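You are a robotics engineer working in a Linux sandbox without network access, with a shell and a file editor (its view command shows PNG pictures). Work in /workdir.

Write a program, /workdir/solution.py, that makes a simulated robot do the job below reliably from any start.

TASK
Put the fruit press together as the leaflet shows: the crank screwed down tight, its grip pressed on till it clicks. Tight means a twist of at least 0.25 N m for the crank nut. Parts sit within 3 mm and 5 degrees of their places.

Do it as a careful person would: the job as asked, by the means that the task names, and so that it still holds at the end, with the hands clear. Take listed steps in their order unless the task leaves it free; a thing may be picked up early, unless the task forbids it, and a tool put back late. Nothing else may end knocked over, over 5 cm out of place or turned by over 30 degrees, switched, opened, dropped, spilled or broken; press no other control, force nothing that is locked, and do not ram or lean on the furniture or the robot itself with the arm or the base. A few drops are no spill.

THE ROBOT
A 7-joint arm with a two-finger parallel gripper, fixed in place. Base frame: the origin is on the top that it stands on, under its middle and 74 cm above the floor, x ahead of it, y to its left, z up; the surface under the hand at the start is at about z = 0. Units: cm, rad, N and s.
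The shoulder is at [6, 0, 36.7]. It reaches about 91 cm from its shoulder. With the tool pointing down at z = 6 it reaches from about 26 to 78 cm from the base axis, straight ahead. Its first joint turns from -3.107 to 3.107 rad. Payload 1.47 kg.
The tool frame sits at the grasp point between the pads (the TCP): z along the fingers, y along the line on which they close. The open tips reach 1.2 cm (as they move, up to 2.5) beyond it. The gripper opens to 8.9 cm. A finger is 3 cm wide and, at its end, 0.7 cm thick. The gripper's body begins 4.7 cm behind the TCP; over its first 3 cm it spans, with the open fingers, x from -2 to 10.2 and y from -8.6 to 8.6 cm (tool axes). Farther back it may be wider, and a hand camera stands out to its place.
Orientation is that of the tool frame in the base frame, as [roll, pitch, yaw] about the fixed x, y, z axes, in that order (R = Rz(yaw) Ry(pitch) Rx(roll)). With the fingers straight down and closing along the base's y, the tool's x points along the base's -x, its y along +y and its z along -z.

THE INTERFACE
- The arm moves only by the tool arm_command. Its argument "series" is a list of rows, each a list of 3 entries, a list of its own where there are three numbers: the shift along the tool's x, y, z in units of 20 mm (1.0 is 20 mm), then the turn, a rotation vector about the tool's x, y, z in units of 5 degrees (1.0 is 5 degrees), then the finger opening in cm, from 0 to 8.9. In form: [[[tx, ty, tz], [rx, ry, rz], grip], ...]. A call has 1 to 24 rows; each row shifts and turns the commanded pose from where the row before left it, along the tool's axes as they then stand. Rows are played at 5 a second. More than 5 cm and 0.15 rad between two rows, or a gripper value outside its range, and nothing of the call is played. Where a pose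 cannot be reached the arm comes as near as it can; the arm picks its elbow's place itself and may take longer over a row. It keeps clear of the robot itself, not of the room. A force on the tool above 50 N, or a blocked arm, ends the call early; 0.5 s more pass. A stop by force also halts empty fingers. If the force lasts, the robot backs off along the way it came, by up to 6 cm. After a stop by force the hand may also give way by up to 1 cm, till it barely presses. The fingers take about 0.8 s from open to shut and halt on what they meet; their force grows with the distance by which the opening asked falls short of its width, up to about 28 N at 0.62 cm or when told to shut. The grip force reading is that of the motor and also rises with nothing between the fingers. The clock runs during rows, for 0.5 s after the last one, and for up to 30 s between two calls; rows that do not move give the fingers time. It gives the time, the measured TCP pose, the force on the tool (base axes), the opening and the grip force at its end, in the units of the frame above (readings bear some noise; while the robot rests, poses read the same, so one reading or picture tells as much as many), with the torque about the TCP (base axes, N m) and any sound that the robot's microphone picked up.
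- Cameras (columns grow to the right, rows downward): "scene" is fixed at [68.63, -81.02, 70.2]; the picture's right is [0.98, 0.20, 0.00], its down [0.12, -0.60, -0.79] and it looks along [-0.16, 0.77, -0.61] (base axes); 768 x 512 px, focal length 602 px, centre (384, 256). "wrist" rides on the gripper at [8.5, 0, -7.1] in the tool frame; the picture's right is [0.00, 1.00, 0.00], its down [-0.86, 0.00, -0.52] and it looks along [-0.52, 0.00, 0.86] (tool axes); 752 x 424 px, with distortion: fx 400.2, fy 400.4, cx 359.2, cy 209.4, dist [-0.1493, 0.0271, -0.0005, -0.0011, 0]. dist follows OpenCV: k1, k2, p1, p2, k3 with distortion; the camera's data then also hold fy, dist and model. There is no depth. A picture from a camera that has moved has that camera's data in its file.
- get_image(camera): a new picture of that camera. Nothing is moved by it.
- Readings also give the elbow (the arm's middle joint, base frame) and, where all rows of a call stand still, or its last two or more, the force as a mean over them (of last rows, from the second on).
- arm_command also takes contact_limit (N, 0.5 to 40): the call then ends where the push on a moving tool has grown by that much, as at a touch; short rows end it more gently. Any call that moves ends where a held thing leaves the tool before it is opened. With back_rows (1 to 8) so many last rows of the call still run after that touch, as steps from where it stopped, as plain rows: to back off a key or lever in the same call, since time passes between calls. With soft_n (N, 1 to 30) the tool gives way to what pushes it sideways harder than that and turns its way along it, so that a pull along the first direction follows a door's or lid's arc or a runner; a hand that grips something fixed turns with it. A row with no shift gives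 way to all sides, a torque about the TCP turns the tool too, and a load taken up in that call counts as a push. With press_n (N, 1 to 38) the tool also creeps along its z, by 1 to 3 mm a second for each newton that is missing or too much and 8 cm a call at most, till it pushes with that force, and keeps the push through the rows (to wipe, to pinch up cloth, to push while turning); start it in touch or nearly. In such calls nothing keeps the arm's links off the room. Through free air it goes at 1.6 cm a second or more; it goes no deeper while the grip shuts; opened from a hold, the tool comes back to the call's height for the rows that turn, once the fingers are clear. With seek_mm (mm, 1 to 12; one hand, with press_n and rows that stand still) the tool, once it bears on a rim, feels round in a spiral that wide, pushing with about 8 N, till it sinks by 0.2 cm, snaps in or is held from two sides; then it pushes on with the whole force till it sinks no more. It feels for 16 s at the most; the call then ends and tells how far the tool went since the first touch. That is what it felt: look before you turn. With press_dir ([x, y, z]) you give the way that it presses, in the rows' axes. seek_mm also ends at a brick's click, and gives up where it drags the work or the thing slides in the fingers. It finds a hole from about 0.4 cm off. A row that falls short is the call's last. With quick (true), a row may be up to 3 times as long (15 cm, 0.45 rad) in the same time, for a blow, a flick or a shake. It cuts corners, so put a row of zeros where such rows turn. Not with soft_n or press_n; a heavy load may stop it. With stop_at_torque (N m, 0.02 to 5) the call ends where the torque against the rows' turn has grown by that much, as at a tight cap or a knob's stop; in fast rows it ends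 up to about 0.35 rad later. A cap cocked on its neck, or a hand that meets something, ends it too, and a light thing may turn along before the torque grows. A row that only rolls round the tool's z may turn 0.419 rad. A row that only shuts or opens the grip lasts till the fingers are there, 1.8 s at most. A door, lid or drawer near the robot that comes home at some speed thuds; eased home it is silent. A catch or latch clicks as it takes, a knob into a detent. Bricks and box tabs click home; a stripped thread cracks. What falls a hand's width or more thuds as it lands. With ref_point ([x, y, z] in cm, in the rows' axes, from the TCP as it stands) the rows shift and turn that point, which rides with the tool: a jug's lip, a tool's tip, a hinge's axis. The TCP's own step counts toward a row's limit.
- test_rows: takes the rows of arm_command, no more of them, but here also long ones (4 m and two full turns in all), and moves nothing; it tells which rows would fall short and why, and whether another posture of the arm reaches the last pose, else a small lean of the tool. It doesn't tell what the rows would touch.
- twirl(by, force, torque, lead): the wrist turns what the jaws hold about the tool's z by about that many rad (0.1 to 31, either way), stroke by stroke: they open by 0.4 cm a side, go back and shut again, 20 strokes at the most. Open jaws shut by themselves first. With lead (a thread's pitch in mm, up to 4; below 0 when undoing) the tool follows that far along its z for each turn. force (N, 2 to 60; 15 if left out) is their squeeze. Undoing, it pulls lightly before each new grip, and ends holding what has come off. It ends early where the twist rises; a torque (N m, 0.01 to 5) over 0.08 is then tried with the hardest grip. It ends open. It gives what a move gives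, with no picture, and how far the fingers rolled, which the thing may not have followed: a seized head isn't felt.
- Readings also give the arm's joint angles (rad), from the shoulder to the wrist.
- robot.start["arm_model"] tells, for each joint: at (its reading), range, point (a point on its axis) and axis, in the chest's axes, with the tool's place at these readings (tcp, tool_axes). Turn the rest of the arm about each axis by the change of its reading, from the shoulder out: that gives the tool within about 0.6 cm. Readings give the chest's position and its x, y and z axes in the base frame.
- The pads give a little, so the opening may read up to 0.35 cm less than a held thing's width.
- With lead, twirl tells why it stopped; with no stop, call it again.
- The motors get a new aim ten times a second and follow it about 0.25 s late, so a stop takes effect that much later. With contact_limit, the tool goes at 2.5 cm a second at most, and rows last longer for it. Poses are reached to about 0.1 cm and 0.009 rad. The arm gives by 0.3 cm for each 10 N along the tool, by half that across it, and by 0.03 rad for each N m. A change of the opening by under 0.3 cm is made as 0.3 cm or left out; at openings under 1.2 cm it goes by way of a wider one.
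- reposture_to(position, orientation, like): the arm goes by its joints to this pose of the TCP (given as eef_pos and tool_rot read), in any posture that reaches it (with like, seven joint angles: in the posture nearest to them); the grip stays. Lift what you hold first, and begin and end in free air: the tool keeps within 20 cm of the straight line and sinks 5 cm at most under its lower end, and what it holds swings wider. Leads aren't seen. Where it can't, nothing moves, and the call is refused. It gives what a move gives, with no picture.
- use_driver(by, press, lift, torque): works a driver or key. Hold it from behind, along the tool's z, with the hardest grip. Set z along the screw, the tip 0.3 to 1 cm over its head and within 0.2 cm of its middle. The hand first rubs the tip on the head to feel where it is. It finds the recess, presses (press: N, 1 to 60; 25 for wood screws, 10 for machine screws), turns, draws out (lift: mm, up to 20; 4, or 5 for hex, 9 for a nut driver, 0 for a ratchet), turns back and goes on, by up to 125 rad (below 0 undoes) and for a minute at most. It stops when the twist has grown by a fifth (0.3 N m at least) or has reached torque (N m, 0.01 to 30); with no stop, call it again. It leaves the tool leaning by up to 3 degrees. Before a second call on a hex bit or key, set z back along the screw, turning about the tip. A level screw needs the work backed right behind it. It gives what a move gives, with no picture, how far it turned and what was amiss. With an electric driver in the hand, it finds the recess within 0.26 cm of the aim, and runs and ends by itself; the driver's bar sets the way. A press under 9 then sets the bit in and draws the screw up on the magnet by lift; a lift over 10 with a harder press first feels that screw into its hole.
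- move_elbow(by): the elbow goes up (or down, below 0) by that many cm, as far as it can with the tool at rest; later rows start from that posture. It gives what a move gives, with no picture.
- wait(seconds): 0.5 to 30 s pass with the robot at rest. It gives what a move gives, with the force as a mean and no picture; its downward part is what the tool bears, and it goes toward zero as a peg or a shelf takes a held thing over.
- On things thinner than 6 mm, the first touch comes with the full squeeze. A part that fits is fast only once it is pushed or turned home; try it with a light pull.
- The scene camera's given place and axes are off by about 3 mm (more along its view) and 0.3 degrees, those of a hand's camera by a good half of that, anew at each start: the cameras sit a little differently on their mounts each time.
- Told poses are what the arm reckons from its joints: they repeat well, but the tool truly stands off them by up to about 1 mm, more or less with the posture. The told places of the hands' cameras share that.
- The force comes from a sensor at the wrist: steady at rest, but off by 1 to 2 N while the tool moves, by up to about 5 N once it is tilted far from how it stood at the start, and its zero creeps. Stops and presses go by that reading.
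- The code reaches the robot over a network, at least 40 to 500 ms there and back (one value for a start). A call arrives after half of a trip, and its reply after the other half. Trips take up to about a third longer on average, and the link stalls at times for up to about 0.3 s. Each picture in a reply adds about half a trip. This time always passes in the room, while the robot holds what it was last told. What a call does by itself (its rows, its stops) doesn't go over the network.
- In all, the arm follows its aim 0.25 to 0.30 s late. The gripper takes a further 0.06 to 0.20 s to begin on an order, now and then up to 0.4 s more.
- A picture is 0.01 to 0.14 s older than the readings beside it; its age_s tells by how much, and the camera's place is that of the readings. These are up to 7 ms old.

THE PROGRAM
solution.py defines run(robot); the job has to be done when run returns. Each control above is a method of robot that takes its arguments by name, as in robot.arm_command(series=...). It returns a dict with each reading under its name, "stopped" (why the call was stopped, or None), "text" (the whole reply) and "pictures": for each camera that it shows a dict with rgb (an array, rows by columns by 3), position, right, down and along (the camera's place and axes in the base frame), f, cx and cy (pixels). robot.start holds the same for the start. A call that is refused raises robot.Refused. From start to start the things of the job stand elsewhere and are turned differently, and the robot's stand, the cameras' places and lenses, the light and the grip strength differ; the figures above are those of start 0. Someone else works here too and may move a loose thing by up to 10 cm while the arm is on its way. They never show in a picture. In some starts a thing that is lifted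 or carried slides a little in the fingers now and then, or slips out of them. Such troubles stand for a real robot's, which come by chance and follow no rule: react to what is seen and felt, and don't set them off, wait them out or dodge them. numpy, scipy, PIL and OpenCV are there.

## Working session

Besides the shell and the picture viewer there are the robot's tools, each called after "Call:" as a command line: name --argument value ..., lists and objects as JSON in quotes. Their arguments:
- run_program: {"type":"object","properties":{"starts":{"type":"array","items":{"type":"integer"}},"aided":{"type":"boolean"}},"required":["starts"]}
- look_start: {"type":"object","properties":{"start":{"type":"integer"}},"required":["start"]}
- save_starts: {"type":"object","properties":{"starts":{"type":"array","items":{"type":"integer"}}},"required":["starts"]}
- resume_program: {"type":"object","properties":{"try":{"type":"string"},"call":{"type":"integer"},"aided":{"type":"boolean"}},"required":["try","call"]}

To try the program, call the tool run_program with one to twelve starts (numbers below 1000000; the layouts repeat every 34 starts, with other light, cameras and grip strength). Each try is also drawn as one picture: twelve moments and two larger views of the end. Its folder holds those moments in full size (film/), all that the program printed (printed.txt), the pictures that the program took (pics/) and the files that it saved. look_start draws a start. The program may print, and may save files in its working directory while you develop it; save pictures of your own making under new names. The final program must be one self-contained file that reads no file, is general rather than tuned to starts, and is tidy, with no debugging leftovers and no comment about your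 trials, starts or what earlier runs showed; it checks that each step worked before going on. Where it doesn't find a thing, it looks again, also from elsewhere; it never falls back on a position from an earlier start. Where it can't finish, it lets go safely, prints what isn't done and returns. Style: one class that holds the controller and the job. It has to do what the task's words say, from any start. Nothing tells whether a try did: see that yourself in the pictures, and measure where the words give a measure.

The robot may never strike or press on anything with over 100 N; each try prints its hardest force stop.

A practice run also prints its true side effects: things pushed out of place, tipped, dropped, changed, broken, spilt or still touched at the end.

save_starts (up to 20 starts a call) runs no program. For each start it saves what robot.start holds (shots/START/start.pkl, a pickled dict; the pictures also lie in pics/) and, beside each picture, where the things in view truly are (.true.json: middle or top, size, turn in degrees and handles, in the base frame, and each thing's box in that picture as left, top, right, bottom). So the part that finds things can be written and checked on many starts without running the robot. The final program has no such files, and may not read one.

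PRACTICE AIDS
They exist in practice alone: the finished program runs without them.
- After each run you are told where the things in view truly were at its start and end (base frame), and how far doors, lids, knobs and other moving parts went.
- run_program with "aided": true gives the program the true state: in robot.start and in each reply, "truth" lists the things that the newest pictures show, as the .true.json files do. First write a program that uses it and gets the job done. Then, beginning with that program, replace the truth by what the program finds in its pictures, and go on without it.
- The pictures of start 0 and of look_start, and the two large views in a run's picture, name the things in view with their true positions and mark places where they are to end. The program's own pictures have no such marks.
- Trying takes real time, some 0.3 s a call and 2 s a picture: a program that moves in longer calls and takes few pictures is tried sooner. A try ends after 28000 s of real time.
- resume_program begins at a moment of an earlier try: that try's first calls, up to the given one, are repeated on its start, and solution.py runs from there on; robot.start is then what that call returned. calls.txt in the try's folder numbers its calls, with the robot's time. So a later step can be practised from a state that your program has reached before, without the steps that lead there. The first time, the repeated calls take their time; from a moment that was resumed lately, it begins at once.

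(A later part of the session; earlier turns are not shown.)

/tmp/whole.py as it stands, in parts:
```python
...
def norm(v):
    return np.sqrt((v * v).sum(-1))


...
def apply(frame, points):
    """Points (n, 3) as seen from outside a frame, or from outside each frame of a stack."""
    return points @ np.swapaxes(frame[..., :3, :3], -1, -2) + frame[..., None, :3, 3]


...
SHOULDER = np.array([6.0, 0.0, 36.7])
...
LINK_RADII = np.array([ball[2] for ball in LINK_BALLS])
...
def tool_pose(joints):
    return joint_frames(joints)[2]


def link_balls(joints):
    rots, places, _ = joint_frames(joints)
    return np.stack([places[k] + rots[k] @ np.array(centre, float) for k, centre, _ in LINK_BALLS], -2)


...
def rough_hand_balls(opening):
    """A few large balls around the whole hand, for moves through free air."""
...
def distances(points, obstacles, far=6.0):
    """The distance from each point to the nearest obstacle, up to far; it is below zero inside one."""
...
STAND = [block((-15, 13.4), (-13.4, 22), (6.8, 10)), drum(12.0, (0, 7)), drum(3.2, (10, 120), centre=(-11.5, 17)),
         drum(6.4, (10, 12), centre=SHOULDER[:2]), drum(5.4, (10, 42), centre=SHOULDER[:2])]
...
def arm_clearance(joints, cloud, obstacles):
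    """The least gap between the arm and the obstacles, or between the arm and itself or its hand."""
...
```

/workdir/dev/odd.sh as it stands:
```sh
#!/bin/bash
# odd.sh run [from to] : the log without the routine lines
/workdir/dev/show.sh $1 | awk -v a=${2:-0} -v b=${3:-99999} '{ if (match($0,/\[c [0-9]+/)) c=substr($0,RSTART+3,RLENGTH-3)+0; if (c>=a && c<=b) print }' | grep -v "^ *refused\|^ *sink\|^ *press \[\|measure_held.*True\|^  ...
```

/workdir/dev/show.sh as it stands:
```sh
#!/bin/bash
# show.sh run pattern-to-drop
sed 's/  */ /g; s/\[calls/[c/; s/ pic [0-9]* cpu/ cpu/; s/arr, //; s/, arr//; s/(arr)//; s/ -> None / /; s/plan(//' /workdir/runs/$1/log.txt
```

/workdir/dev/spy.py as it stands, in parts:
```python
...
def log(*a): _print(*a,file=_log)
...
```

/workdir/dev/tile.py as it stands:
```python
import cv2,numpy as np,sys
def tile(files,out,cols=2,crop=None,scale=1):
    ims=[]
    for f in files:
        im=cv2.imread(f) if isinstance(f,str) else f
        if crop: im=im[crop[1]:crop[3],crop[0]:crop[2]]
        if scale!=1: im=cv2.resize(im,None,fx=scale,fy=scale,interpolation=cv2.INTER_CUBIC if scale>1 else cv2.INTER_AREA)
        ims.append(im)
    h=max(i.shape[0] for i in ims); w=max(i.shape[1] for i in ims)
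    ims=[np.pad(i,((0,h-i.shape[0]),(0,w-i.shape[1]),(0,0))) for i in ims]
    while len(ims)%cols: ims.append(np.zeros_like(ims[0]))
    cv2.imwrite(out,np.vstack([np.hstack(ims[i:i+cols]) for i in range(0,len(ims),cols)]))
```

View /workdir/runs/038_start18/film.png

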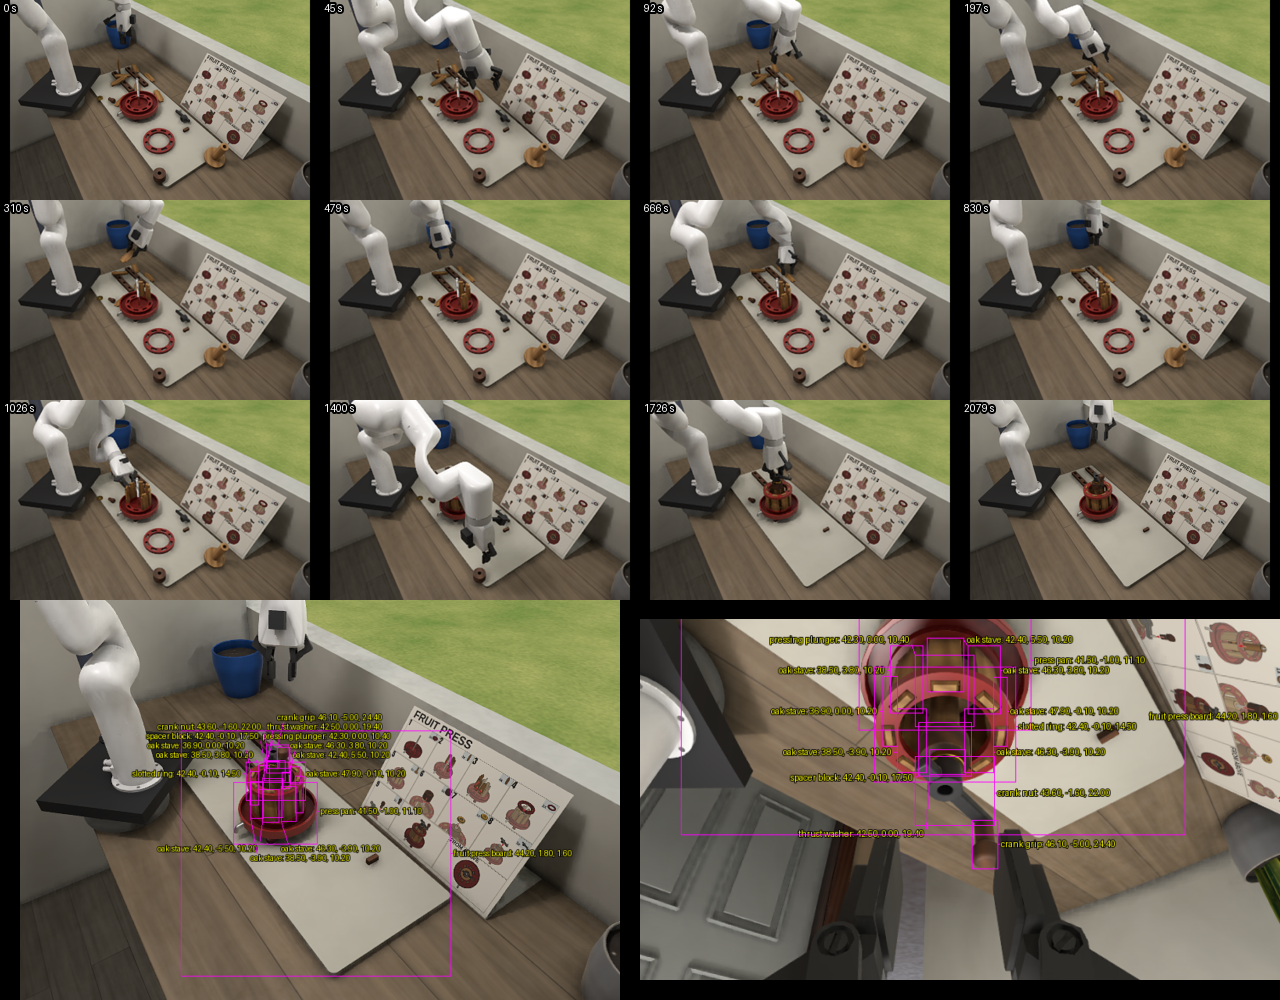

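```bash
cd /workdir && for s in 19 18; do echo "#### $s"; dev/odd.sh 038_start$s | grep -v "^fit_part.*True\|take.*True\|plan_transfer\|^review.*True\|^ *slide.*True\|^screw_down.*True\|push_round\|stop_at_torque\|^END\|twists\|seek_mm" | cut -c1-150; done
```

```text
#### 19
=== STEP 0 call 0 clock 0
 posture off 5 [ 0.5 1.11 -1.7 1.6 -0.56 0.98 -2.24] [ 0.35 0.55 -1.07 1.54 -1.26 1.41 -1.96]
=== STEP 1 call 38 clock 64.9
=== STEP 2 call 72 clock 130.1
 TRAVEL FAILED 115 [-0.76 0.19 1.44 2.79 0.98 -0.55 -0.78] [-1.2 0.66 1.96 2.88 1.75 -0.95 -1.06] 
 take(stave g83 w3.3 c4.1 tilt 22/50 open 5.5/5.5)) -> False [c 110-115] 
 bring_over(2.30) [c 217-216] 
 bring_over(2.30) [c 217-216] 
 bring_over(2.30) [c 217-216] 
 set_down(1.50) -> True [c 218-230] 
 TRAVEL FAILED 271 [-1.31 -0.59 -0.13 2.67 0.51 0.91 1.6 ] [-1.42 -0.9 0.27 2.9 0.52 0.94 2.16] 
=== STEP 3 call 274 clock 503.7
 plan_slide(stave[-43.41 12.46 1.14] t90 q0.85) -> touch(PUSH tilt 0 shift [-6.47 -2.68 0. ]) [c 282-281] 
 push(touch(PUSH tilt 0 shift [-6.47 -2.68 0. ])) -> [-2.47 5.9 -0.06] [c 282-290] 
 plan_slide(stave[-23.49 9.46 1.8 ] t90 q0.80) -> touch(PUSH tilt 0 shift [14. -0. 0.]) [c 298-297] 
 push(touch(PUSH tilt 0 shift [14. -0. 0.])) -> [ 0.01 -13.42 0.29] [c 298-307] 
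 set_down(1.50) -> True [c 332-347] 
 plan_slide(stave[-44.08 12.38 0.73] t90 q0.81) -> touch(PUSH tilt 0 shift [ 0. 10. 0.]) [c 394-393] 
 push(touch(PUSH tilt 0 shift [ 0. 10. 0.])) -> [9.51 0.04 0.23] [c 394-403] 
 bring_over(2.30) [c 429-428] 
 bring_over(2.30) [c 429-428] 
 bring_over(2.30) [c 429-428] 
 set_down(1.50) -> True [c 430-447] 
 search(stave) [c 488-682] 
 plan_slide(stave[-32.34 0.8 2.6 ] t87 q0.75) -> touch(PUSH tilt 20 shift [-19. 0. 0.]) [c 688-687] 
 push(touch(PUSH tilt 20 shift [-19. 0. 0.])) -> [ 0.05 18.55 -0.12] [c 688-695] 
 creep stop left 0.68 at [-34.16 -2.19 5.08] call 711 [ 0.7 -1.2 0.2] stopped in row 3: the force on the tool changed by as much as was asked; the com
 creep stop left 0.69 at [-34.18 -2.19 5.08] call 712 [ 1. -1. 0.2] stopped in row 3: the force on the tool changed by as much as was asked; the comma
 close_on(3.30) -> False [c 710-712] 
 take(stave g65 w3.3 c4.3 tilt 30/60 open 5.5/5.5)) -> False [c 703-714] 
 seen_in False 1 [ 0.13 0.34 -0.17] [-0.92 -0.01 -0.24] q0.85
=== STEP 4 call 826 clock 1530.0
=== STEP 5 call 857 clock 1590.5
 give_way([-0.2 -2.4 1.3], [0.06 0.22 0.2 ]) [c 890-892] at [-0.09 0.36 10.34] F [ 3.7 -6. 1.7]
=== STEP 6 call 897 clock 1672.7
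=== STEP 7 call 929 clock 1735.9
 TRAVEL FAILED 939 [-1.28 -0.7 0.23 2.85 0.35 1.15 0.57] [-1.46 -0.82 0.25 2.97 0.29 1.06 0.65] 
 call 950 arm_command {'contact_limit': 6.0} F [ 0.3 -1. -0.8] M [ 0.1 0.08 -0.04] w 5.57 | None | ["out of reach, approached as far as the arm can: r
 creep stop left 0.64 at [-17.45 -11.54 5.47] call 950 [ 0.3 -1. -0.8] 
 close_on(3.40) -> False [c 950-950] 
 take(washer g3 w3.4 c2.0 tilt 11/10 open 5.6/5.6)) -> False [c 945-952] 
=== STEP 8 call 995 clock 1856.3
 start_thread(False) -> True [c 1030-1037] 
 tighten(nut[-1.94 -0.5 21.91] t0 q1.00) -> True [c 1150-1174] 
=== STEP 9 call 1183 clock 2279.1
 TRAVEL FAILED 1198 [-1.34 -0.76 0.31 2.9 0.37 1.01 1.3 ] [ 0.73 -0.63 -1.01 2.8 2.14 -0.75 -2.28] 
take(grip g15 w2.6 c4.4 tilt 13/70 open 4.8/4.8)) -> False [c 1197-1198] 
 TRAVEL FAILED 1198 [-1.34 -0.76 0.31 2.9 0.37 1.01 1.3 ] [-1.66 -0.63 0.53 2.47 0.41 1.28 1.27] 
 TRAVEL FAILED 1198 [-1.34 -0.76 0.31 2.9 0.37 1.01 1.3 ] [-1.49 -0.61 0.58 2.45 0.22 1.23 1.54] 
 TRAVEL FAILED 1198 [-1.34 -0.76 0.31 2.9 0.37 1.01 1.3 ] [-1.68 -0.55 0.57 2.41 0.37 1.29 0.79] 
 TRAVEL FAILED 1198 [-1.34 -0.76 0.31 2.9 0.37 1.01 1.3 ] [-1.38 -0.71 0.41 2.57 0.29 1.13 -0.1 ] 
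 TRAVEL FAILED 1198 [-1.34 -0.76 0.31 2.9 0.37 1.01 1.3 ] [-1.43 -1.07 0.46 2.8 0.5 1.06 0.58] 
 TRAVEL FAILED 1198 [-1.34 -0.76 0.31 2.9 0.37 1.01 1.3 ] [-1.44 -0.66 0.37 2.54 0.33 1.21 1.89] 
 TRAVEL FAILED 1198 [-1.34 -0.76 0.31 2.9 0.37 1.01 1.3 ] [-1.38 -0.43 0.36 2.36 0.21 1.27 0.45] 
 TRAVEL FAILED 1198 [-1.34 -0.76 0.31 2.9 0.37 1.01 1.3 ] [-1.35 -0.63 0.46 2.51 0.18 1.17 1.06] 
 TRAVEL FAILED 1198 [-1.34 -0.76 0.31 2.9 0.37 1.01 1.3 ] [-1.34 -0.68 0.35 2.57 0.3 1.14 -0.65] 
 TRAVEL FAILED 1198 [-1.34 -0.76 0.31 2.9 0.37 1.01 1.3 ] [-1.35 -0.81 0.64 2.6 0.16 1.13 2.02] 
 TRAVEL FAILED 1198 [-1.34 -0.76 0.31 2.9 0.37 1.01 1.3 ] [-1.54 -0.63 0.64 2.44 0.28 1.25 -1.61] 
 TRAVEL FAILED 1198 [-1.34 -0.76 0.31 2.9 0.37 1.01 1.3 ] [-1.29 -0.73 0.67 2.56 0.03 1.13 1.61] 
 TRAVEL FAILED 1198 [-1.34 -0.76 0.31 2.9 0.37 1.01 1.3 ] [-1.6 -0.58 0.65 2.39 0.25 1.29 2.02] 
 TRAVEL FAILED 1198 [-1.34 -0.76 0.31 2.9 0.37 1.01 1.3 ] [-1.46 -0.54 0.77 2.38 0.02 1.26 1.82] 
 TRAVEL FAILED 1198 [-1.34 -0.76 0.31 2.9 0.37 1.01 1.3 ] [-1.66 -0.58 0.72 2.38 0.3 1.29 -1.13] 
 TRAVEL FAILED 1198 [-1.34 -0.76 0.31 2.9 0.37 1.01 1.3 ] [-1.31 -0.67 0.4 2.55 0.2 1.13 0.51] 
 TRAVEL FAILED 1198 [-1.34 -0.76 0.31 2.9 0.37 1.01 1.3 ] [-1.27 -0.69 0.59 2.55 0.06 1.11 0.45] 
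 TRAVEL FAILED 1198 [-1.34 -0.76 0.31 2.9 0.37 1.01 1.3 ] [-1.5 -0.71 0.26 2.63 0.52 1.18 -0.65] 
 TRAVEL FAILED 1216 [-1.2 -0.65 0.03 2.74 0.18 0.99 0.61] [-1.39 -0.76 0.37 2.92 0.42 1. 1.27] 
set_down(0.00) -> True [c 1234-1243] 
put_grip [c 1276-1307] 
 call 1334 arm_command {'press_n': np.float64(14.899999999999999)} F [-3.1 2.2 14.3] M [ 0.3 0.15 -0.05] w 0.0 | None | ['heard: snap']
press_on(grip[-5.02 -3.81 24.57] t0 q0.87, [ 26.22 -25.05 26.67], 38) [c 1323-1335] 
=== STEP 10 call 1351 clock 2603.7
 tighten(nut[-1.93 -0.06 22.02] t0 q1.00) -> True [c 1358-1382] 
=== STEP 11 call 1391 clock 2667.2
=== STEP 12 call 1400 clock 2681.2
#### 18
=== STEP 0 call 0 clock 0
=== STEP 1 call 33 clock 42.8
=== STEP 2 call 65 clock 91.6
 plan_slide(stave[-30.54 6.24 3.34] t108 q0.87) -> touch( tilt 20 shift [-3.5 0. 0. ]) [c 105-104] 
 draw(touch( tilt 20 shift [-3.5 0. 0. ])) -> [-2.39 2.56 0.1 ] [c 105-114] 
 TRAVEL FAILED 173 [ 2.79 0.47 -1.99 2.48 -2.4 -0.75 2.67] [ 2.73 0.26 -1.8 2.51 -2.66 -0.52 2.9 ] 
 take(stave g49 w3.3 c3.2 tilt 12/60 open 5.5/5.5)) -> False [c 166-173] 
 plan_slide(stave[-35.64 17.63 1.92] t90 q0.66) -> touch( tilt 0 shift [-0. 6. 0.]) [c 222-221] 
 draw(touch( tilt 0 shift [-0. 6. 0.])) -> [ 4.3 4.27 -1.07] [c 222-230] 
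 plan_slide(stave[-35.58 20.79 0.53] t90 q0.72) -> touch(PUSH tilt 0 shift [ 2. -0. 0.]) [c 243-242] 
 push(touch(PUSH tilt 0 shift [ 2. -0. 0.])) -> [ 0.98 -1.02 0.05] [c 243-252] 
 plan_slide(stave[-16.11 8.11 1.92] t90 q0.80) -> touch( tilt 0 shift [ 3.5 -0. 0. ]) [c 261-260] 
 draw(touch( tilt 0 shift [ 3.5 -0. 0. ])) -> [ 2.48 -2.42 -0.02] [c 261-270] 
=== STEP 3 call 324 clock 538.1
 plan_slide(stave[-11.44 -4.21 1.93] t90 q0.87) -> touch( tilt 20 shift [0.77 1.85 0. ]) [c 336-335] 
 draw(touch( tilt 20 shift [0.77 1.85 0. ])) -> [1.86 0.68 0.02] [c 336-343] 
 plan_slide(stave[-33.98 6.33 3.64] t73 q0.66) -> touch( tilt 20 shift [-3.5 0. 0. ]) [c 358-357] 
 draw(touch( tilt 20 shift [-3.5 0. 0. ])) -> [-2.3 2.51 -0.24] [c 358-368] 
 close_on(3.30) -> False [c 387-389] 
 take(stave g65 w3.3 c4.6 tilt 33/60 open 5.5/5.5)) -> False [c 382-391] 
 plan_slide(stave[-10.65 -2.51 1.95] t90 q0.83) -> touch( tilt 0 shift [-0. 13. 0.]) [c 407-406] 
 draw(touch( tilt 0 shift [-0. 13. 0.])) -> [ 9.18 9.15 -0.06] [c 407-416] 
 plan_slide(stave[-10.6 9.83 1.86] t90 q0.85) -> touch(PUSH tilt 0 shift [ 0. -4.5 0. ]) [c 431-430] 
 push(touch(PUSH tilt 0 shift [ 0. -4.5 0. ])) -> [-2.86 -2.96 0.03] [c 431-438] 
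 plan_slide(stave[-23.27 20.34 0.77] t91 q0.64) -> touch(PUSH tilt 20 shift [-0. 2. 0.]) [c 452-451] 
 push(touch(PUSH tilt 20 shift [-0. 2. 0.])) -> [ 0.98 1.07 -0.05] [c 452-460] 
 set_down(1.50) -> True [c 486-502] 
 plan_slide(stave[-23.17 20.31 0.82] t90 q0.65) -> touch(PUSH tilt 0 shift [-19. 0. 0.]) [c 548-547] 
 push(touch(PUSH tilt 0 shift [-19. 0. 0.])) -> [-13.03 13.01 -0.13] [c 548-555] 
 call 621 arm_command {} F [0.7 0.2 1.4] M [0.09 0.03 0.01] w 2.44 | stopped in row 1: the held thing left the tool | []
 close_on(3.30) -> False [c 619-621] 
 take(stave g87 w3.3 c4.4 tilt 30/50 open 5.5/5.5)) -> False [c 612-623] 
 close_on(3.30) -> False [c 688-690] 
 take(stave g87 w3.3 c4.5 tilt 31/50 open 5.5/5.5)) -> False [c 681-692] 
=== STEP 4 call 743 clock 1256.5
=== STEP 5 call 776 clock 1307.6
 give_way([ 0.1 -0.9 -0.5], [0.1 0. 0.01]) [c 815-817] at [ 0.03 -0. 10.3 ] F [ 3. -2.6 -0.8]
 give_way([ 0.1 -0.9 -0.5], [0.1 0. 0.01]) [c 820-822] at [-0.08 0.05 10.27] F [-0.9 -0.5 -1.1]
=== STEP 6 call 827 clock 1383.6
=== STEP 7 call 857 clock 1450.6
=== STEP 8 call 895 clock 1507.5
 start_thread(False) -> True [c 924-931] 
 tighten(nut[ 1.71 -0.86 22.06] t0 q1.00) -> True [c 1040-1066] 
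=== STEP 9 call 1074 clock 1860.8
put_grip [c 1110-1123] 
 call 1155 arm_command {'press_n': np.float64(24.799999999999997)} F [-5.6 -0.5 24. ] M [0.21 0.32 0.01] w 0.0 | None | ['heard: snap']
press_on(grip[ 6.24 -0.19 24.65] t1 q0.80, [46.63 -4.68 26.75], 38) [c 1141-1156] 
=== STEP 10 call 1172 clock 2006.3
 tighten(nut[ 1.61 -1.03 22.06] t0 q1.00) -> True [c 1182-1205] 
=== STEP 11 call 1213 clock 2061.0
review() -> False [c 1214-1223] 
=== STEP 12 call 1223 clock 2073.9
```

```bash
cd /workdir && for s in 20 21 22 23 24 25; do echo "#### $s"; dev/odd.sh 038_start$s | grep -v "^fit_part.*True\|take.*True\|plan_transfer\|^review.*True\|^ *slide.*True\|^screw_down.*True\|push_round\|stop_at_torque\|^END\|twists\|seek_mm\|=== STEP [0-7] \|=== STEP 1[12]\|start_thread.*True\|snap" | cut -c1-150; done
```

```text
#### 20
 give_way([-0.5 -0.2 -0.2], [ 0.03 -0.09 0.01]) [c 99-101] at [-3.99 3.96 11.24] F [-0.4 -0.2 -0.2]
 seen_in False 1 [0.27 0.07 0.17] [ 0.13 -3.02 0.33] q0.80
 close_on(3.30) -> False [c 160-162] 
 take(stave g57 w3.3 c3.4 tilt 30/60 open 5.5/5.5)) -> False [c 153-164] 
 set_down(1.50) -> True [c 267-283] 
 plan_slide(stave[-35.98 9.52 1.87] t89 q0.93) -> touch( tilt 0 shift [-18. 0. 0.]) [c 415-414] 
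 draw(touch( tilt 0 shift [-18. 0. 0.])) -> [-12.64 12.79 -1.36] [c 415-424] 
 give_way([-0.4 -0.5 -1.1], [ 0.04 -0.07 0.04]) [c 542-544] at [0.1 0.07 9. ] F [-0.1 -0.3 -1.1]
 call 605 arm_command {'contact_limit': 15} F [-0.6 -0.5 -0.5] M [ 0.08 -0.1 -0.04] w 3.36 | None | ["out of reach, approached as far as the arm can: 
 call 607 arm_command {'contact_limit': 12} F [-0.4 -0.5 -0.3] M [ 0.08 -0.1 -0.04] w 3.36 | None | ["out of reach, approached as far as the arm can: 
 call 608 arm_command {'contact_limit': 12} F [-0.4 -0.6 -0.4] M [ 0.1 -0.09 -0.04] w 3.36 | None | ["out of reach, approached as far as the arm can: 
=== STEP 8 call 629 clock 1001.4
 creep stop left 0.07 at [ 4.17 16.4 4.05] call 643 [-0.3 -0.4 0.5] stopped in row 5: the force on the tool changed by as much as was asked; the comma
 tighten(nut[ 1.7 -0.93 22.04] t0 q1.00) -> True [c 768-795] 
=== STEP 9 call 804 clock 1347.5
put_grip [c 828-849] 
press_on(grip[ 6.2 -0.66 24.63] t0 q0.82, [46.35 -4.93 26.72], 38) [c 862-871] 
=== STEP 10 call 886 clock 1466.2
 tighten(nut[-1.48 1.13 22.08] t0 q1.00) -> True [c 894-915] 
#### 21
 seen_in False 1 [ 0.05 0.26 -0.16] [-0.18 0. -1.15] q0.49
 set_down(1.50) -> True [c 276-290] 
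 plan_slide(stave[-12.92 3.47 1.85] t90 q0.88) -> touch( tilt 0 shift [0. 3.5 0. ]) [c 373-372] 
 draw(touch( tilt 0 shift [0. 3.5 0. ])) -> [ 3.54 -0. 0.04] [c 373-381] 
 plan_slide(stave[-22.64 8.91 1.92] t90 q0.87) -> touch( tilt 0 shift [ 9. -0. 0.]) [c 434-433] 
 draw(touch( tilt 0 shift [ 9. -0. 0.])) -> [-0. -8.99 -0.04] [c 434-443] 
 sight(plunger[39.52 13.52 6.68] t0 q0.90) [c 536-536] 
 take(plunger g5 w3.2 c1.8 tilt 35/35 open 5.4/5.4)) -> False [c 532-536] 
 search(washer) [c 621-629] 
 seen_in False 1 [ 0.07 -0.08 -0.18] [-0.73 -0.23 -0. ] q0.46
 seen_in False 2 [-0.01 -0.12 0.02] [ 0.17 -0.82 -0.08] q0.32
 confirm(washer[-0.11 0.05 19.42] t1 q0.32) -> False [c 663-670] 
=== STEP 8 call 681 clock 1102.9
 tighten(nut[-1.76 -0.85 22. ] t0 q1.00) -> True [c 829-858] 
=== STEP 9 call 866 clock 1476.9
put_grip [c 892-918] 
press_on(grip[-4.08 -4.7 24.65] t0 q0.87, [ 25.28 -25.88 26.75], 38) [c 932-943] 
=== STEP 10 call 956 clock 1616.0
 tighten(nut[-1.83 -0.51 22.08] t0 q1.00) -> True [c 965-987] 
#### 22
 TRAVEL FAILED 252 [-1.91 1.01 1.76 2.9 -0.67 0.68 -0.92] [-2.14 1.05 1.82 3.06 -0.8 0.69 -0.96] 
 take(stave g57 w3.3 c4.0 tilt 30/60 open 4.7/5.5)) -> False [c 245-252] 
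 set_down(1.50) -> True [c 279-293] 
 set_down(1.50) -> True [c 347-360] 
 TRAVEL FAILED 389 [-1.4 -0.78 0.3 2.53 0.41 1.61 0.54] [-1.25 -0.78 0.35 2.58 0.41 1.62 0.49] 
 bring_over(2.30) [c 381-389] 
 plan_slide(stave[-15.52 8.05 1.87] t90 q0.77) -> touch( tilt 0 shift [3.5 0. 0. ]) [c 457-456] 
 draw(touch( tilt 0 shift [3.5 0. 0. ])) -> [ 0.15 -3.39 0.03] [c 457-467] 
 seen_in False 1 [ 0.12 -0.04 -0.29] [ 0.13 -0.43 -0.17] q0.92
=== STEP 8 call 656 clock 1055.8
 tighten(nut[ 0.93 1.6 22.02] t0 q1.00) -> False [c 804-829] 
 tighten(nut[ 1.12 1.61 22.02] t0 q1.00) -> False [c 842-859] 
 tighten(nut[ 1.23 1.5 22.03] t0 q1.00) -> True [c 872-891] 
=== STEP 9 call 900 clock 1514.1
put_grip [c 923-950] 
press_on(grip[ 1.43 6.06 24.63] t0 q0.82, [ 36.04 -11.34 26.73], 38) [c 963-975] 
=== STEP 10 call 987 clock 1646.3
 tighten(nut[ 0.41 1.82 22.09] t0 q1.00) -> False [c 994-1013] 
 creep stop left 1.88 at [-0.02 0.09 24.73] call 1018 [0. 0. 1.4] stopped in row 5: the force on the tool changed by as much as was asked; the command
 find_press() [c 1019-1032] 
 tighten(nut[ 1.17 1.54 22.12] t0 q1.00) -> True [c 1052-1070] 
#### 23
 set_down(1.50) -> True [c 256-269] 
 plan_slide(stave[-28.65 18.1 1.99] t90 q0.85) -> touch( tilt 0 shift [-3.44 8.31 0. ]) [c 317-316] 
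 draw(touch( tilt 0 shift [-3.44 8.31 0. ])) -> [ 3.46 8.35 -2.09] [c 317-324] 
 plan_slide(stave[-29.71 20.69 0.53] t90 q0.82) -> touch(PUSH tilt 0 shift [-19. 0. 0.]) [c 337-336] 
 push(touch(PUSH tilt 0 shift [-19. 0. 0.])) -> [-13.15 13.11 -0.07] [c 337-345] 
 seen_in False 1 [-0.05 0.18 -0.21] [0.05 0.02 0.45] q0.75
=== STEP 8 call 625 clock 1026.4
 tighten(nut[ 1.78 -0.64 22.05] t0 q1.00) -> True [c 772-801] 
=== STEP 9 call 810 clock 1394.4
set_down(0.00) -> True [c 836-846] 
put_grip [c 877-899] 
press_on(grip[ 6.15 0.43 24.56] t0 q0.84, [50.69 -7.5 26.66], 38) [c 916-930] 
=== STEP 10 call 946 clock 1598.9
 tighten(nut[ 1.72 -0.65 22.11] t0 q1.00) -> True [c 955-979] 
#### 24
 set_down(1.50) -> True [c 244-258] 
 call 313 arm_command {'contact_limit': 15} F [-0.6 0. -0.3] M [-0.03 -0.13 0.04] w 2.4 | stopped in row 6: the held thing left the tool | []
 measure_held() -> False [c 315-314] nothing held
 take(stave g64 w3.3 c5.5 tilt 30/60 open 5.5/5.5)) -> False [c 304-314] 
 search(stave) [c 315-323] 
 seen_in False 1 [-0.07 0.17 -0.23] [-0.8 0.03 -0.04] q0.86
 plan_slide(stave[-24.45 9.25 1.89] t89 q0.85) -> touch( tilt 0 shift [13. 0. 0.]) [c 404-403] 
 draw(touch( tilt 0 shift [13. 0. 0.])) -> [-9.09 -9.1 -0.02] [c 404-412] 
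 close_on(3.30) -> False [c 429-431] 
 take(stave g60 w3.3 c4.0 tilt 30/60 open 5.5/5.5)) -> False [c 425-433] 
=== STEP 8 call 613 clock 1005.4
 tighten(nut[ 0.47 1.83 22.03] t0 q1.00) -> True [c 758-785] 
=== STEP 9 call 794 clock 1379.8
put_grip [c 821-834] 
press_on(grip[-0.73 6.13 24.63] t0 q0.83, [ 40.2 -10.92 26.72], 38) [c 848-856] 
=== STEP 10 call 867 clock 1490.0
 tighten(nut[ 0.74 1.79 22.12] t0 q1.00) -> True [c 875-897] 
#### 25
 seen_in False 1 [ 0.01 0.22 -0.22] [-0.99 -0.03 0.09] q0.86
 creep stop left 0.16 at [-28.1 16.48 5.73] call 156 [-0.4 0.6 1. ] stopped in row 5: the force on the tool changed by as much as was asked; the comma
 set_down(1.50) -> True [c 241-253] 
 plan_slide(stave[-9.98 3.4 2.01] t90 q0.84) -> touch( tilt 0 shift [0. 6. 0.]) [c 338-337] 
 draw(touch( tilt 0 shift [0. 6. 0.])) -> [ 4.14 4.17 -0.08] [c 338-347] 
 plan_slide(stave[-25.96 9.93 1.91] t89 q0.82) -> touch( tilt 0 shift [18. -0. 0.]) [c 402-401] 
 draw(touch( tilt 0 shift [18. -0. 0.])) -> [ 12.73 -12.8 -0.01] [c 402-410] 
 creep stop left 0.72 at [-11.99 10.47 4.88] call 432 [-0.9 -0.3 0.2] stopped in row 3: the force on the tool changed by as much as was asked; the com
 creep stop left 0.73 at [-12.01 10.46 4.88] call 433 [-1.3 0. 0.2] stopped in row 3: the force on the tool changed by as much as was asked; the comma
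 close_on(3.30) -> False [c 431-433] 
 take(stave g81 w3.3 c3.8 tilt 40/50 open 5.5/5.5)) -> False [c 423-435] 
 plan_slide(stave[-15.95 7.78 1.94] t90 q0.80) -> touch(PUSH tilt 0 shift [ 3. -0. 0.]) [c 448-447] 
 push(touch(PUSH tilt 0 shift [ 3. -0. 0.])) -> [ 1.72 -1.73 -0.03] [c 448-456] 
=== STEP 8 call 651 clock 1256.5
 tighten(nut[ 1.85 0.04 22.03] t0 q1.00) -> False [c 798-815] 
 tighten(nut[ 1.77 -0.59 22.04] t0 q1.00) -> True [c 828-849] 
=== STEP 9 call 858 clock 1699.6
 TRAVEL FAILED 888 [-1.38 0.87 1.8 2.64 2.77 -0.96 -1.43] [-1.18 0.61 0.44 2.08 1.3 1.91 0.59] 
 bring_over(2.85) [c 887-888] 
put_grip [c 887-888] 
 bring_over(0.80) [c 890-889] 
 set_down(0.00) -> False [c 890-889] 
 set_down(0.00) -> True [c 890-904] 
put_grip [c 933-969] 
press_on(grip[ 6.15 0.8 24.66] t0 q0.82, [50.84 -7.26 26.75], 38) [c 985-996] 
=== STEP 10 call 1014 clock 1986.9
 tighten(nut[ 1.68 -0.76 22.09] t0 q1.00) -> True [c 1022-1044] 
```

```bash
cd /workdir && cat > dev/t24.py <<'EOF'
exec(open('/workdir/dev/lib.py').read())
import re
rows=[]
for f in sorted(glob.glob('/workdir/runs/03[78]_*/log.txt')):
    for l in open(f):
        if 'refused' in l and 'reposture_to' in l:
            a=[np.array(x.split(),float) for x in re.findall(r'\[([^\]]*)\]',l)]
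            rows.append((f.split('/')[-2],int(l.split()[1]),l.split('reposture_to')[1][:23],a[0],a[1]))
def feats(j):
    c=link_balls(j); tool=tool_pose(j); cl=rough_hand_balls(5.5); hand=apply(tool,cl[:,:3])
    top=(norm(c[3:]-SHOULDER)-8-LINK_RADII[3:]); col=distances(c[3:],STAND[4:],20)-LINK_RADII[3:]
    up=(norm(c[6:,None]-c[None,:2])-LINK_RADII[:2]).min(1)-LINK_RADII[6:]
    pole=(distances(c,STAND[2:3],30)-LINK_RADII)
    hs=(distances(hand,STAND,20)-cl[:,3]); 
    return 'top %4.1f/%2d col %4.1f/%2d up %4.1f/%2d pole %4.1f hand %4.1f all %4.1f'%(top.min(),top.argmin()+3,col.min(),col.argmin()+3,up.min(),up.argmin()+6,pole.min(),hs.min(),arm_clearance(j,cl,STAND))
seen=set()
for r,c,why,a,g in rows:
    if np.abs(a-g).max()<0.16 and (r,c) not in seen:
        seen.add((r,c)); print(r[4:],c,a.round(1),feats(a),'|',feats(g))
print(len(rows),set(r[2] for r in rows))
EOF
python3 dev/t24.py; grep -n "refused 1198" runs/038_start19/log.txt | head -12 | cut -c1-170
```

```text
start10 43 [-1.2 -0.6 -0.2  2.8 -0.1  1.   0.3] top 10.6/ 6 col 11.2/ 6 up  9.6/ 6 pole  3.2 hand 16.0 all  3.2 | top 10.1/ 6 col 10.7/ 6 up  9.2/ 6 pole  3.4 hand 15.7 all  3.4
start10 44 [-1.3 -0.6 -0.2  2.8 -0.1  1.   0.4] top 10.6/ 6 col 11.2/ 6 up  9.6/ 6 pole  3.4 hand 16.0 all  3.4 | top 10.3/ 6 col 11.0/ 6 up  9.4/ 6 pole  3.3 hand 16.0 all  3.3
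start10 735 [-1.7 -0.4 -0.6  2.8 -0.4  0.8 -0. ] top 10.3/ 6 col 10.7/ 6 up  9.4/ 6 pole  6.7 hand 10.4 all  6.0 | top 10.3/ 6 col 10.7/ 6 up  9.4/ 6 pole  6.2 hand 10.2 all  6.0
start10 773 [-1.2 -0.5 -0.2  2.8 -0.2  0.8 -1.5] top  8.3/ 6 col  8.9/ 6 up  8.0/ 6 pole  4.4 hand 13.1 all  4.4 | top  5.8/ 6 col  6.4/ 6 up  6.2/ 6 pole  3.8 hand 10.7 all  3.8
start13 9 [-1.2 -0.5 -0.4  2.6  0.2  1.1  1. ] top 15.4/ 5 col 13.5/ 3 up 13.1/ 6 pole  3.1 hand 16.0 all  3.1 | top 14.9/ 6 col 13.5/ 3 up 12.7/ 6 pole  3.6 hand 16.0 all  3.6
start13 1110 [-1.3 -0.6 -0.2  2.8  0.   0.9  1.1] top  9.8/ 6 col 10.4/ 6 up  9.1/ 6 pole  3.5 hand 15.9 all  3.5 | top  8.6/ 6 col  9.2/ 7 up  8.2/ 6 pole  3.5 hand 15.5 all  3.5
start14 659 [-1.4 -0.6  0.2  3.   0.8  1.3  0.8] top  3.5/ 7 col  4.0/ 7 up  6.0/ 6 pole  4.8 hand  7.8 all  3.5 | top  4.4/ 7 col  4.9/ 7 up  6.5/ 6 pole  5.0 hand  7.7 all  4.4
start14 661 [-1.3 -0.7  0.1  3.   0.7  1.3  0.8] top  3.9/ 7 col  4.3/ 7 up  6.2/ 6 pole  3.8 hand  7.6 all  3.8 | top  4.4/ 7 col  4.9/ 7 up  6.5/ 6 pole  5.0 hand  7.7 all  4.4
start17 568 [-1.3 -0.7  0.2  2.7  0.2  1.2  0.6] top 12.7/ 6 col 13.5/ 3 up 11.2/ 6 pole  4.1 hand 15.2 all  4.1 | top 12.3/ 6 col 12.9/ 7 up 10.8/ 6 pole  4.4 hand 14.3 all  4.4
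start17 569 [-1.3 -0.7  0.3  2.7  0.3  1.2  0.8] top 12.5/ 6 col 13.3/ 7 up 11.0/ 6 pole  3.9 hand 14.0 all  3.9 | top 12.5/ 6 col 13.2/ 7 up 11.0/ 6 pole  4.0 hand 13.7 all  4.0
start4 974 [-1.2 -0.4 -0.8  2.8  1.2  0.2  1.4] top  7.9/ 7 col  9.0/ 7 up  9.2/ 6 pole  3.7 hand 16.0 all  3.7 | top  7.7/ 7 col  8.8/ 7 up  9.1/ 6 pole  3.5 hand 16.0 all  3.5
start19 115 [-0.8  0.2  1.4  2.8  1.  -0.6 -0.8] top  7.9/ 7 col 10.3/ 7 up  9.1/ 6 pole 16.5 hand 16.0 all  6.0 | top  7.9/ 7 col 10.3/ 7 up  9.2/ 6 pole 17.6 hand 16.0 all  6.0
start19 271 [-1.3 -0.6 -0.1  2.7  0.5  0.9  1.6] top 12.2/ 7 col 12.7/ 7 up 11.2/ 6 pole  3.7 hand 16.0 all  3.7 | top 12.5/ 7 col 12.9/ 7 up 11.4/ 6 pole  4.0 hand 16.0 all  4.0
start19 937 [-1.2 -0.6  0.2  2.8  0.4  1.2  0.5] top  9.3/ 7 col  9.7/ 7 up  9.1/ 6 pole  3.2 hand 12.3 all  3.2 | top  6.9/ 7 col  7.4/ 7 up  7.4/ 6 pole  4.2 hand 11.0 all  4.2
start19 939 [-1.3 -0.7  0.2  2.8  0.4  1.2  0.6] top  7.7/ 7 col  8.2/ 7 up  8.0/ 6 pole  3.3 hand 11.5 all  3.3 | top  6.9/ 7 col  7.4/ 7 up  7.4/ 6 pole  4.2 hand 11.0 all  4.2
start19 1197 [-1.4 -0.8  0.3  2.9  0.4  1.   1.3] top  5.7/ 7 col  6.1/ 7 up  6.7/ 6 pole  4.6 hand 10.8 all  4.6 | top  7.1/ 7 col  7.7/ 7 up  7.6/ 6 pole  4.5 hand 11.2 all  4.5
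start19 1198 [-1.3 -0.8  0.3  2.9  0.4  1.   1.3] top  6.3/ 7 col  6.8/ 7 up  7.1/ 6 pole  4.1 hand 11.1 all  4.1 | top  6.5/ 7 col  7.1/ 7 up  7.3/ 6 pole  4.4 hand 11.1 all  4.4
start19 1216 [-1.2 -0.6  0.   2.7  0.2  1.   0.6] top 11.0/ 6 col 11.8/ 7 up 10.0/ 6 pole  2.2 hand 16.0 all  2.2 | top 10.8/ 6 col 11.4/ 7 up  9.8/ 6 pole  2.3 hand 16.0 all  2.3
start22 252 [-1.9  1.   1.8  2.9 -0.7  0.7 -0.9] top  7.1/ 6 col  8.5/ 6 up  7.1/ 6 pole 19.9 hand 15.6 all  6.0 | top  5.6/ 6 col  7.0/ 6 up  6.0/ 6 pole 19.4 hand 13.9 all  5.9
start22 389 [-1.4 -0.8  0.3  2.5  0.4  1.6  0.5] top 15.9/ 5 col 13.5/ 3 up 13.6/ 6 pole  4.9 hand 11.6 all  4.9 | top 15.4/ 5 col 13.5/ 3 up 13.1/ 6 pole  4.1 hand 11.0 all  4.1
start25 887 [-1.4  0.8  1.8  2.6  2.8 -0.9 -1.5] top  7.0/13 col  9.6/13 up 10.9/12 pole 22.0 hand  3.5 all  4.5 | top  7.1/13 col  9.5/13 up 11.0/12 pole 21.4 hand  3.4 all  3.3
start25 888 [-1.4  0.9  1.8  2.6  2.8 -1.  -1.4] top  7.0/13 col  9.5/13 up 10.9/12 pole 22.0 hand  3.4 all  4.1 | top  7.0/13 col  9.5/13 up 10.9/12 pole 21.6 hand  3.3 all  3.8
178 {' it found no way there;'}
445:   refused 1198 reposture_to it found no way there; [-1.34 -0.76  0.31  2.9   0.37  1.01  1.3 ] [-1.36 -0.78  0.33  2.89  0.38  1.04  1.29]
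449:   refused 1198 reposture_to it found no way there; [-1.34 -0.76  0.31  2.9   0.37  1.01  1.3 ] [-1.36 -0.84  0.27  2.77  0.31  1.23  1.32]
450:   refused 1198 reposture_to it found no way there; [-1.34 -0.76  0.31  2.9   0.37  1.01  1.3 ] [-1.35 -0.79  0.3   2.86  0.35  1.08  1.31]
451:   refused 1198 reposture_to it found no way there; [-1.34 -0.76  0.31  2.9   0.37  1.01  1.3 ] [-1.35 -0.77  0.31  2.89  0.36  1.04  1.3 ]
453:   refused 1198 reposture_to it found no way there; [-1.34 -0.76  0.31  2.9   0.37  1.01  1.3 ] [-1.36 -0.84  0.27  2.77  0.31  1.23  1.32]
454:   refused 1198 reposture_to it found no way there; [-1.34 -0.76  0.31  2.9   0.37  1.01  1.3 ] [-1.35 -0.79  0.3   2.86  0.35  1.08  1.31]
455:   refused 1198 reposture_to it found no way there; [-1.34 -0.76  0.31  2.9   0.37  1.01  1.3 ] [-1.35 -0.77  0.31  2.89  0.36  1.04  1.3 ]
457:   refused 1198 reposture_to it found no way there; [-1.34 -0.76  0.31  2.9   0.37  1.01  1.3 ] [-1.36 -0.84  0.27  2.77  0.31  1.23  1.32]
458:   refused 1198 reposture_to it found no way there; [-1.34 -0.76  0.31  2.9   0.37  1.01  1.3 ] [-1.35 -0.79  0.3   2.86  0.35  1.08  1.31]
459:   refused 1198 reposture_to it found no way there; [-1.34 -0.76  0.31  2.9   0.37  1.01  1.3 ] [-1.35 -0.77  0.31  2.89  0.36  1.04  1.3 ]
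461:   refused 1198 reposture_to it found no way there; [-1.34 -0.76  0.31  2.9   0.37  1.01  1.3 ] [-1.36 -0.84  0.27  2.77  0.31  1.23  1.32]
462:   refused 1198 reposture_to it found no way there; [-1.34 -0.76  0.31  2.9   0.37  1.01  1.3 ] [-1.35 -0.79  0.3   2.86  0.35  1.08  1.31]
```

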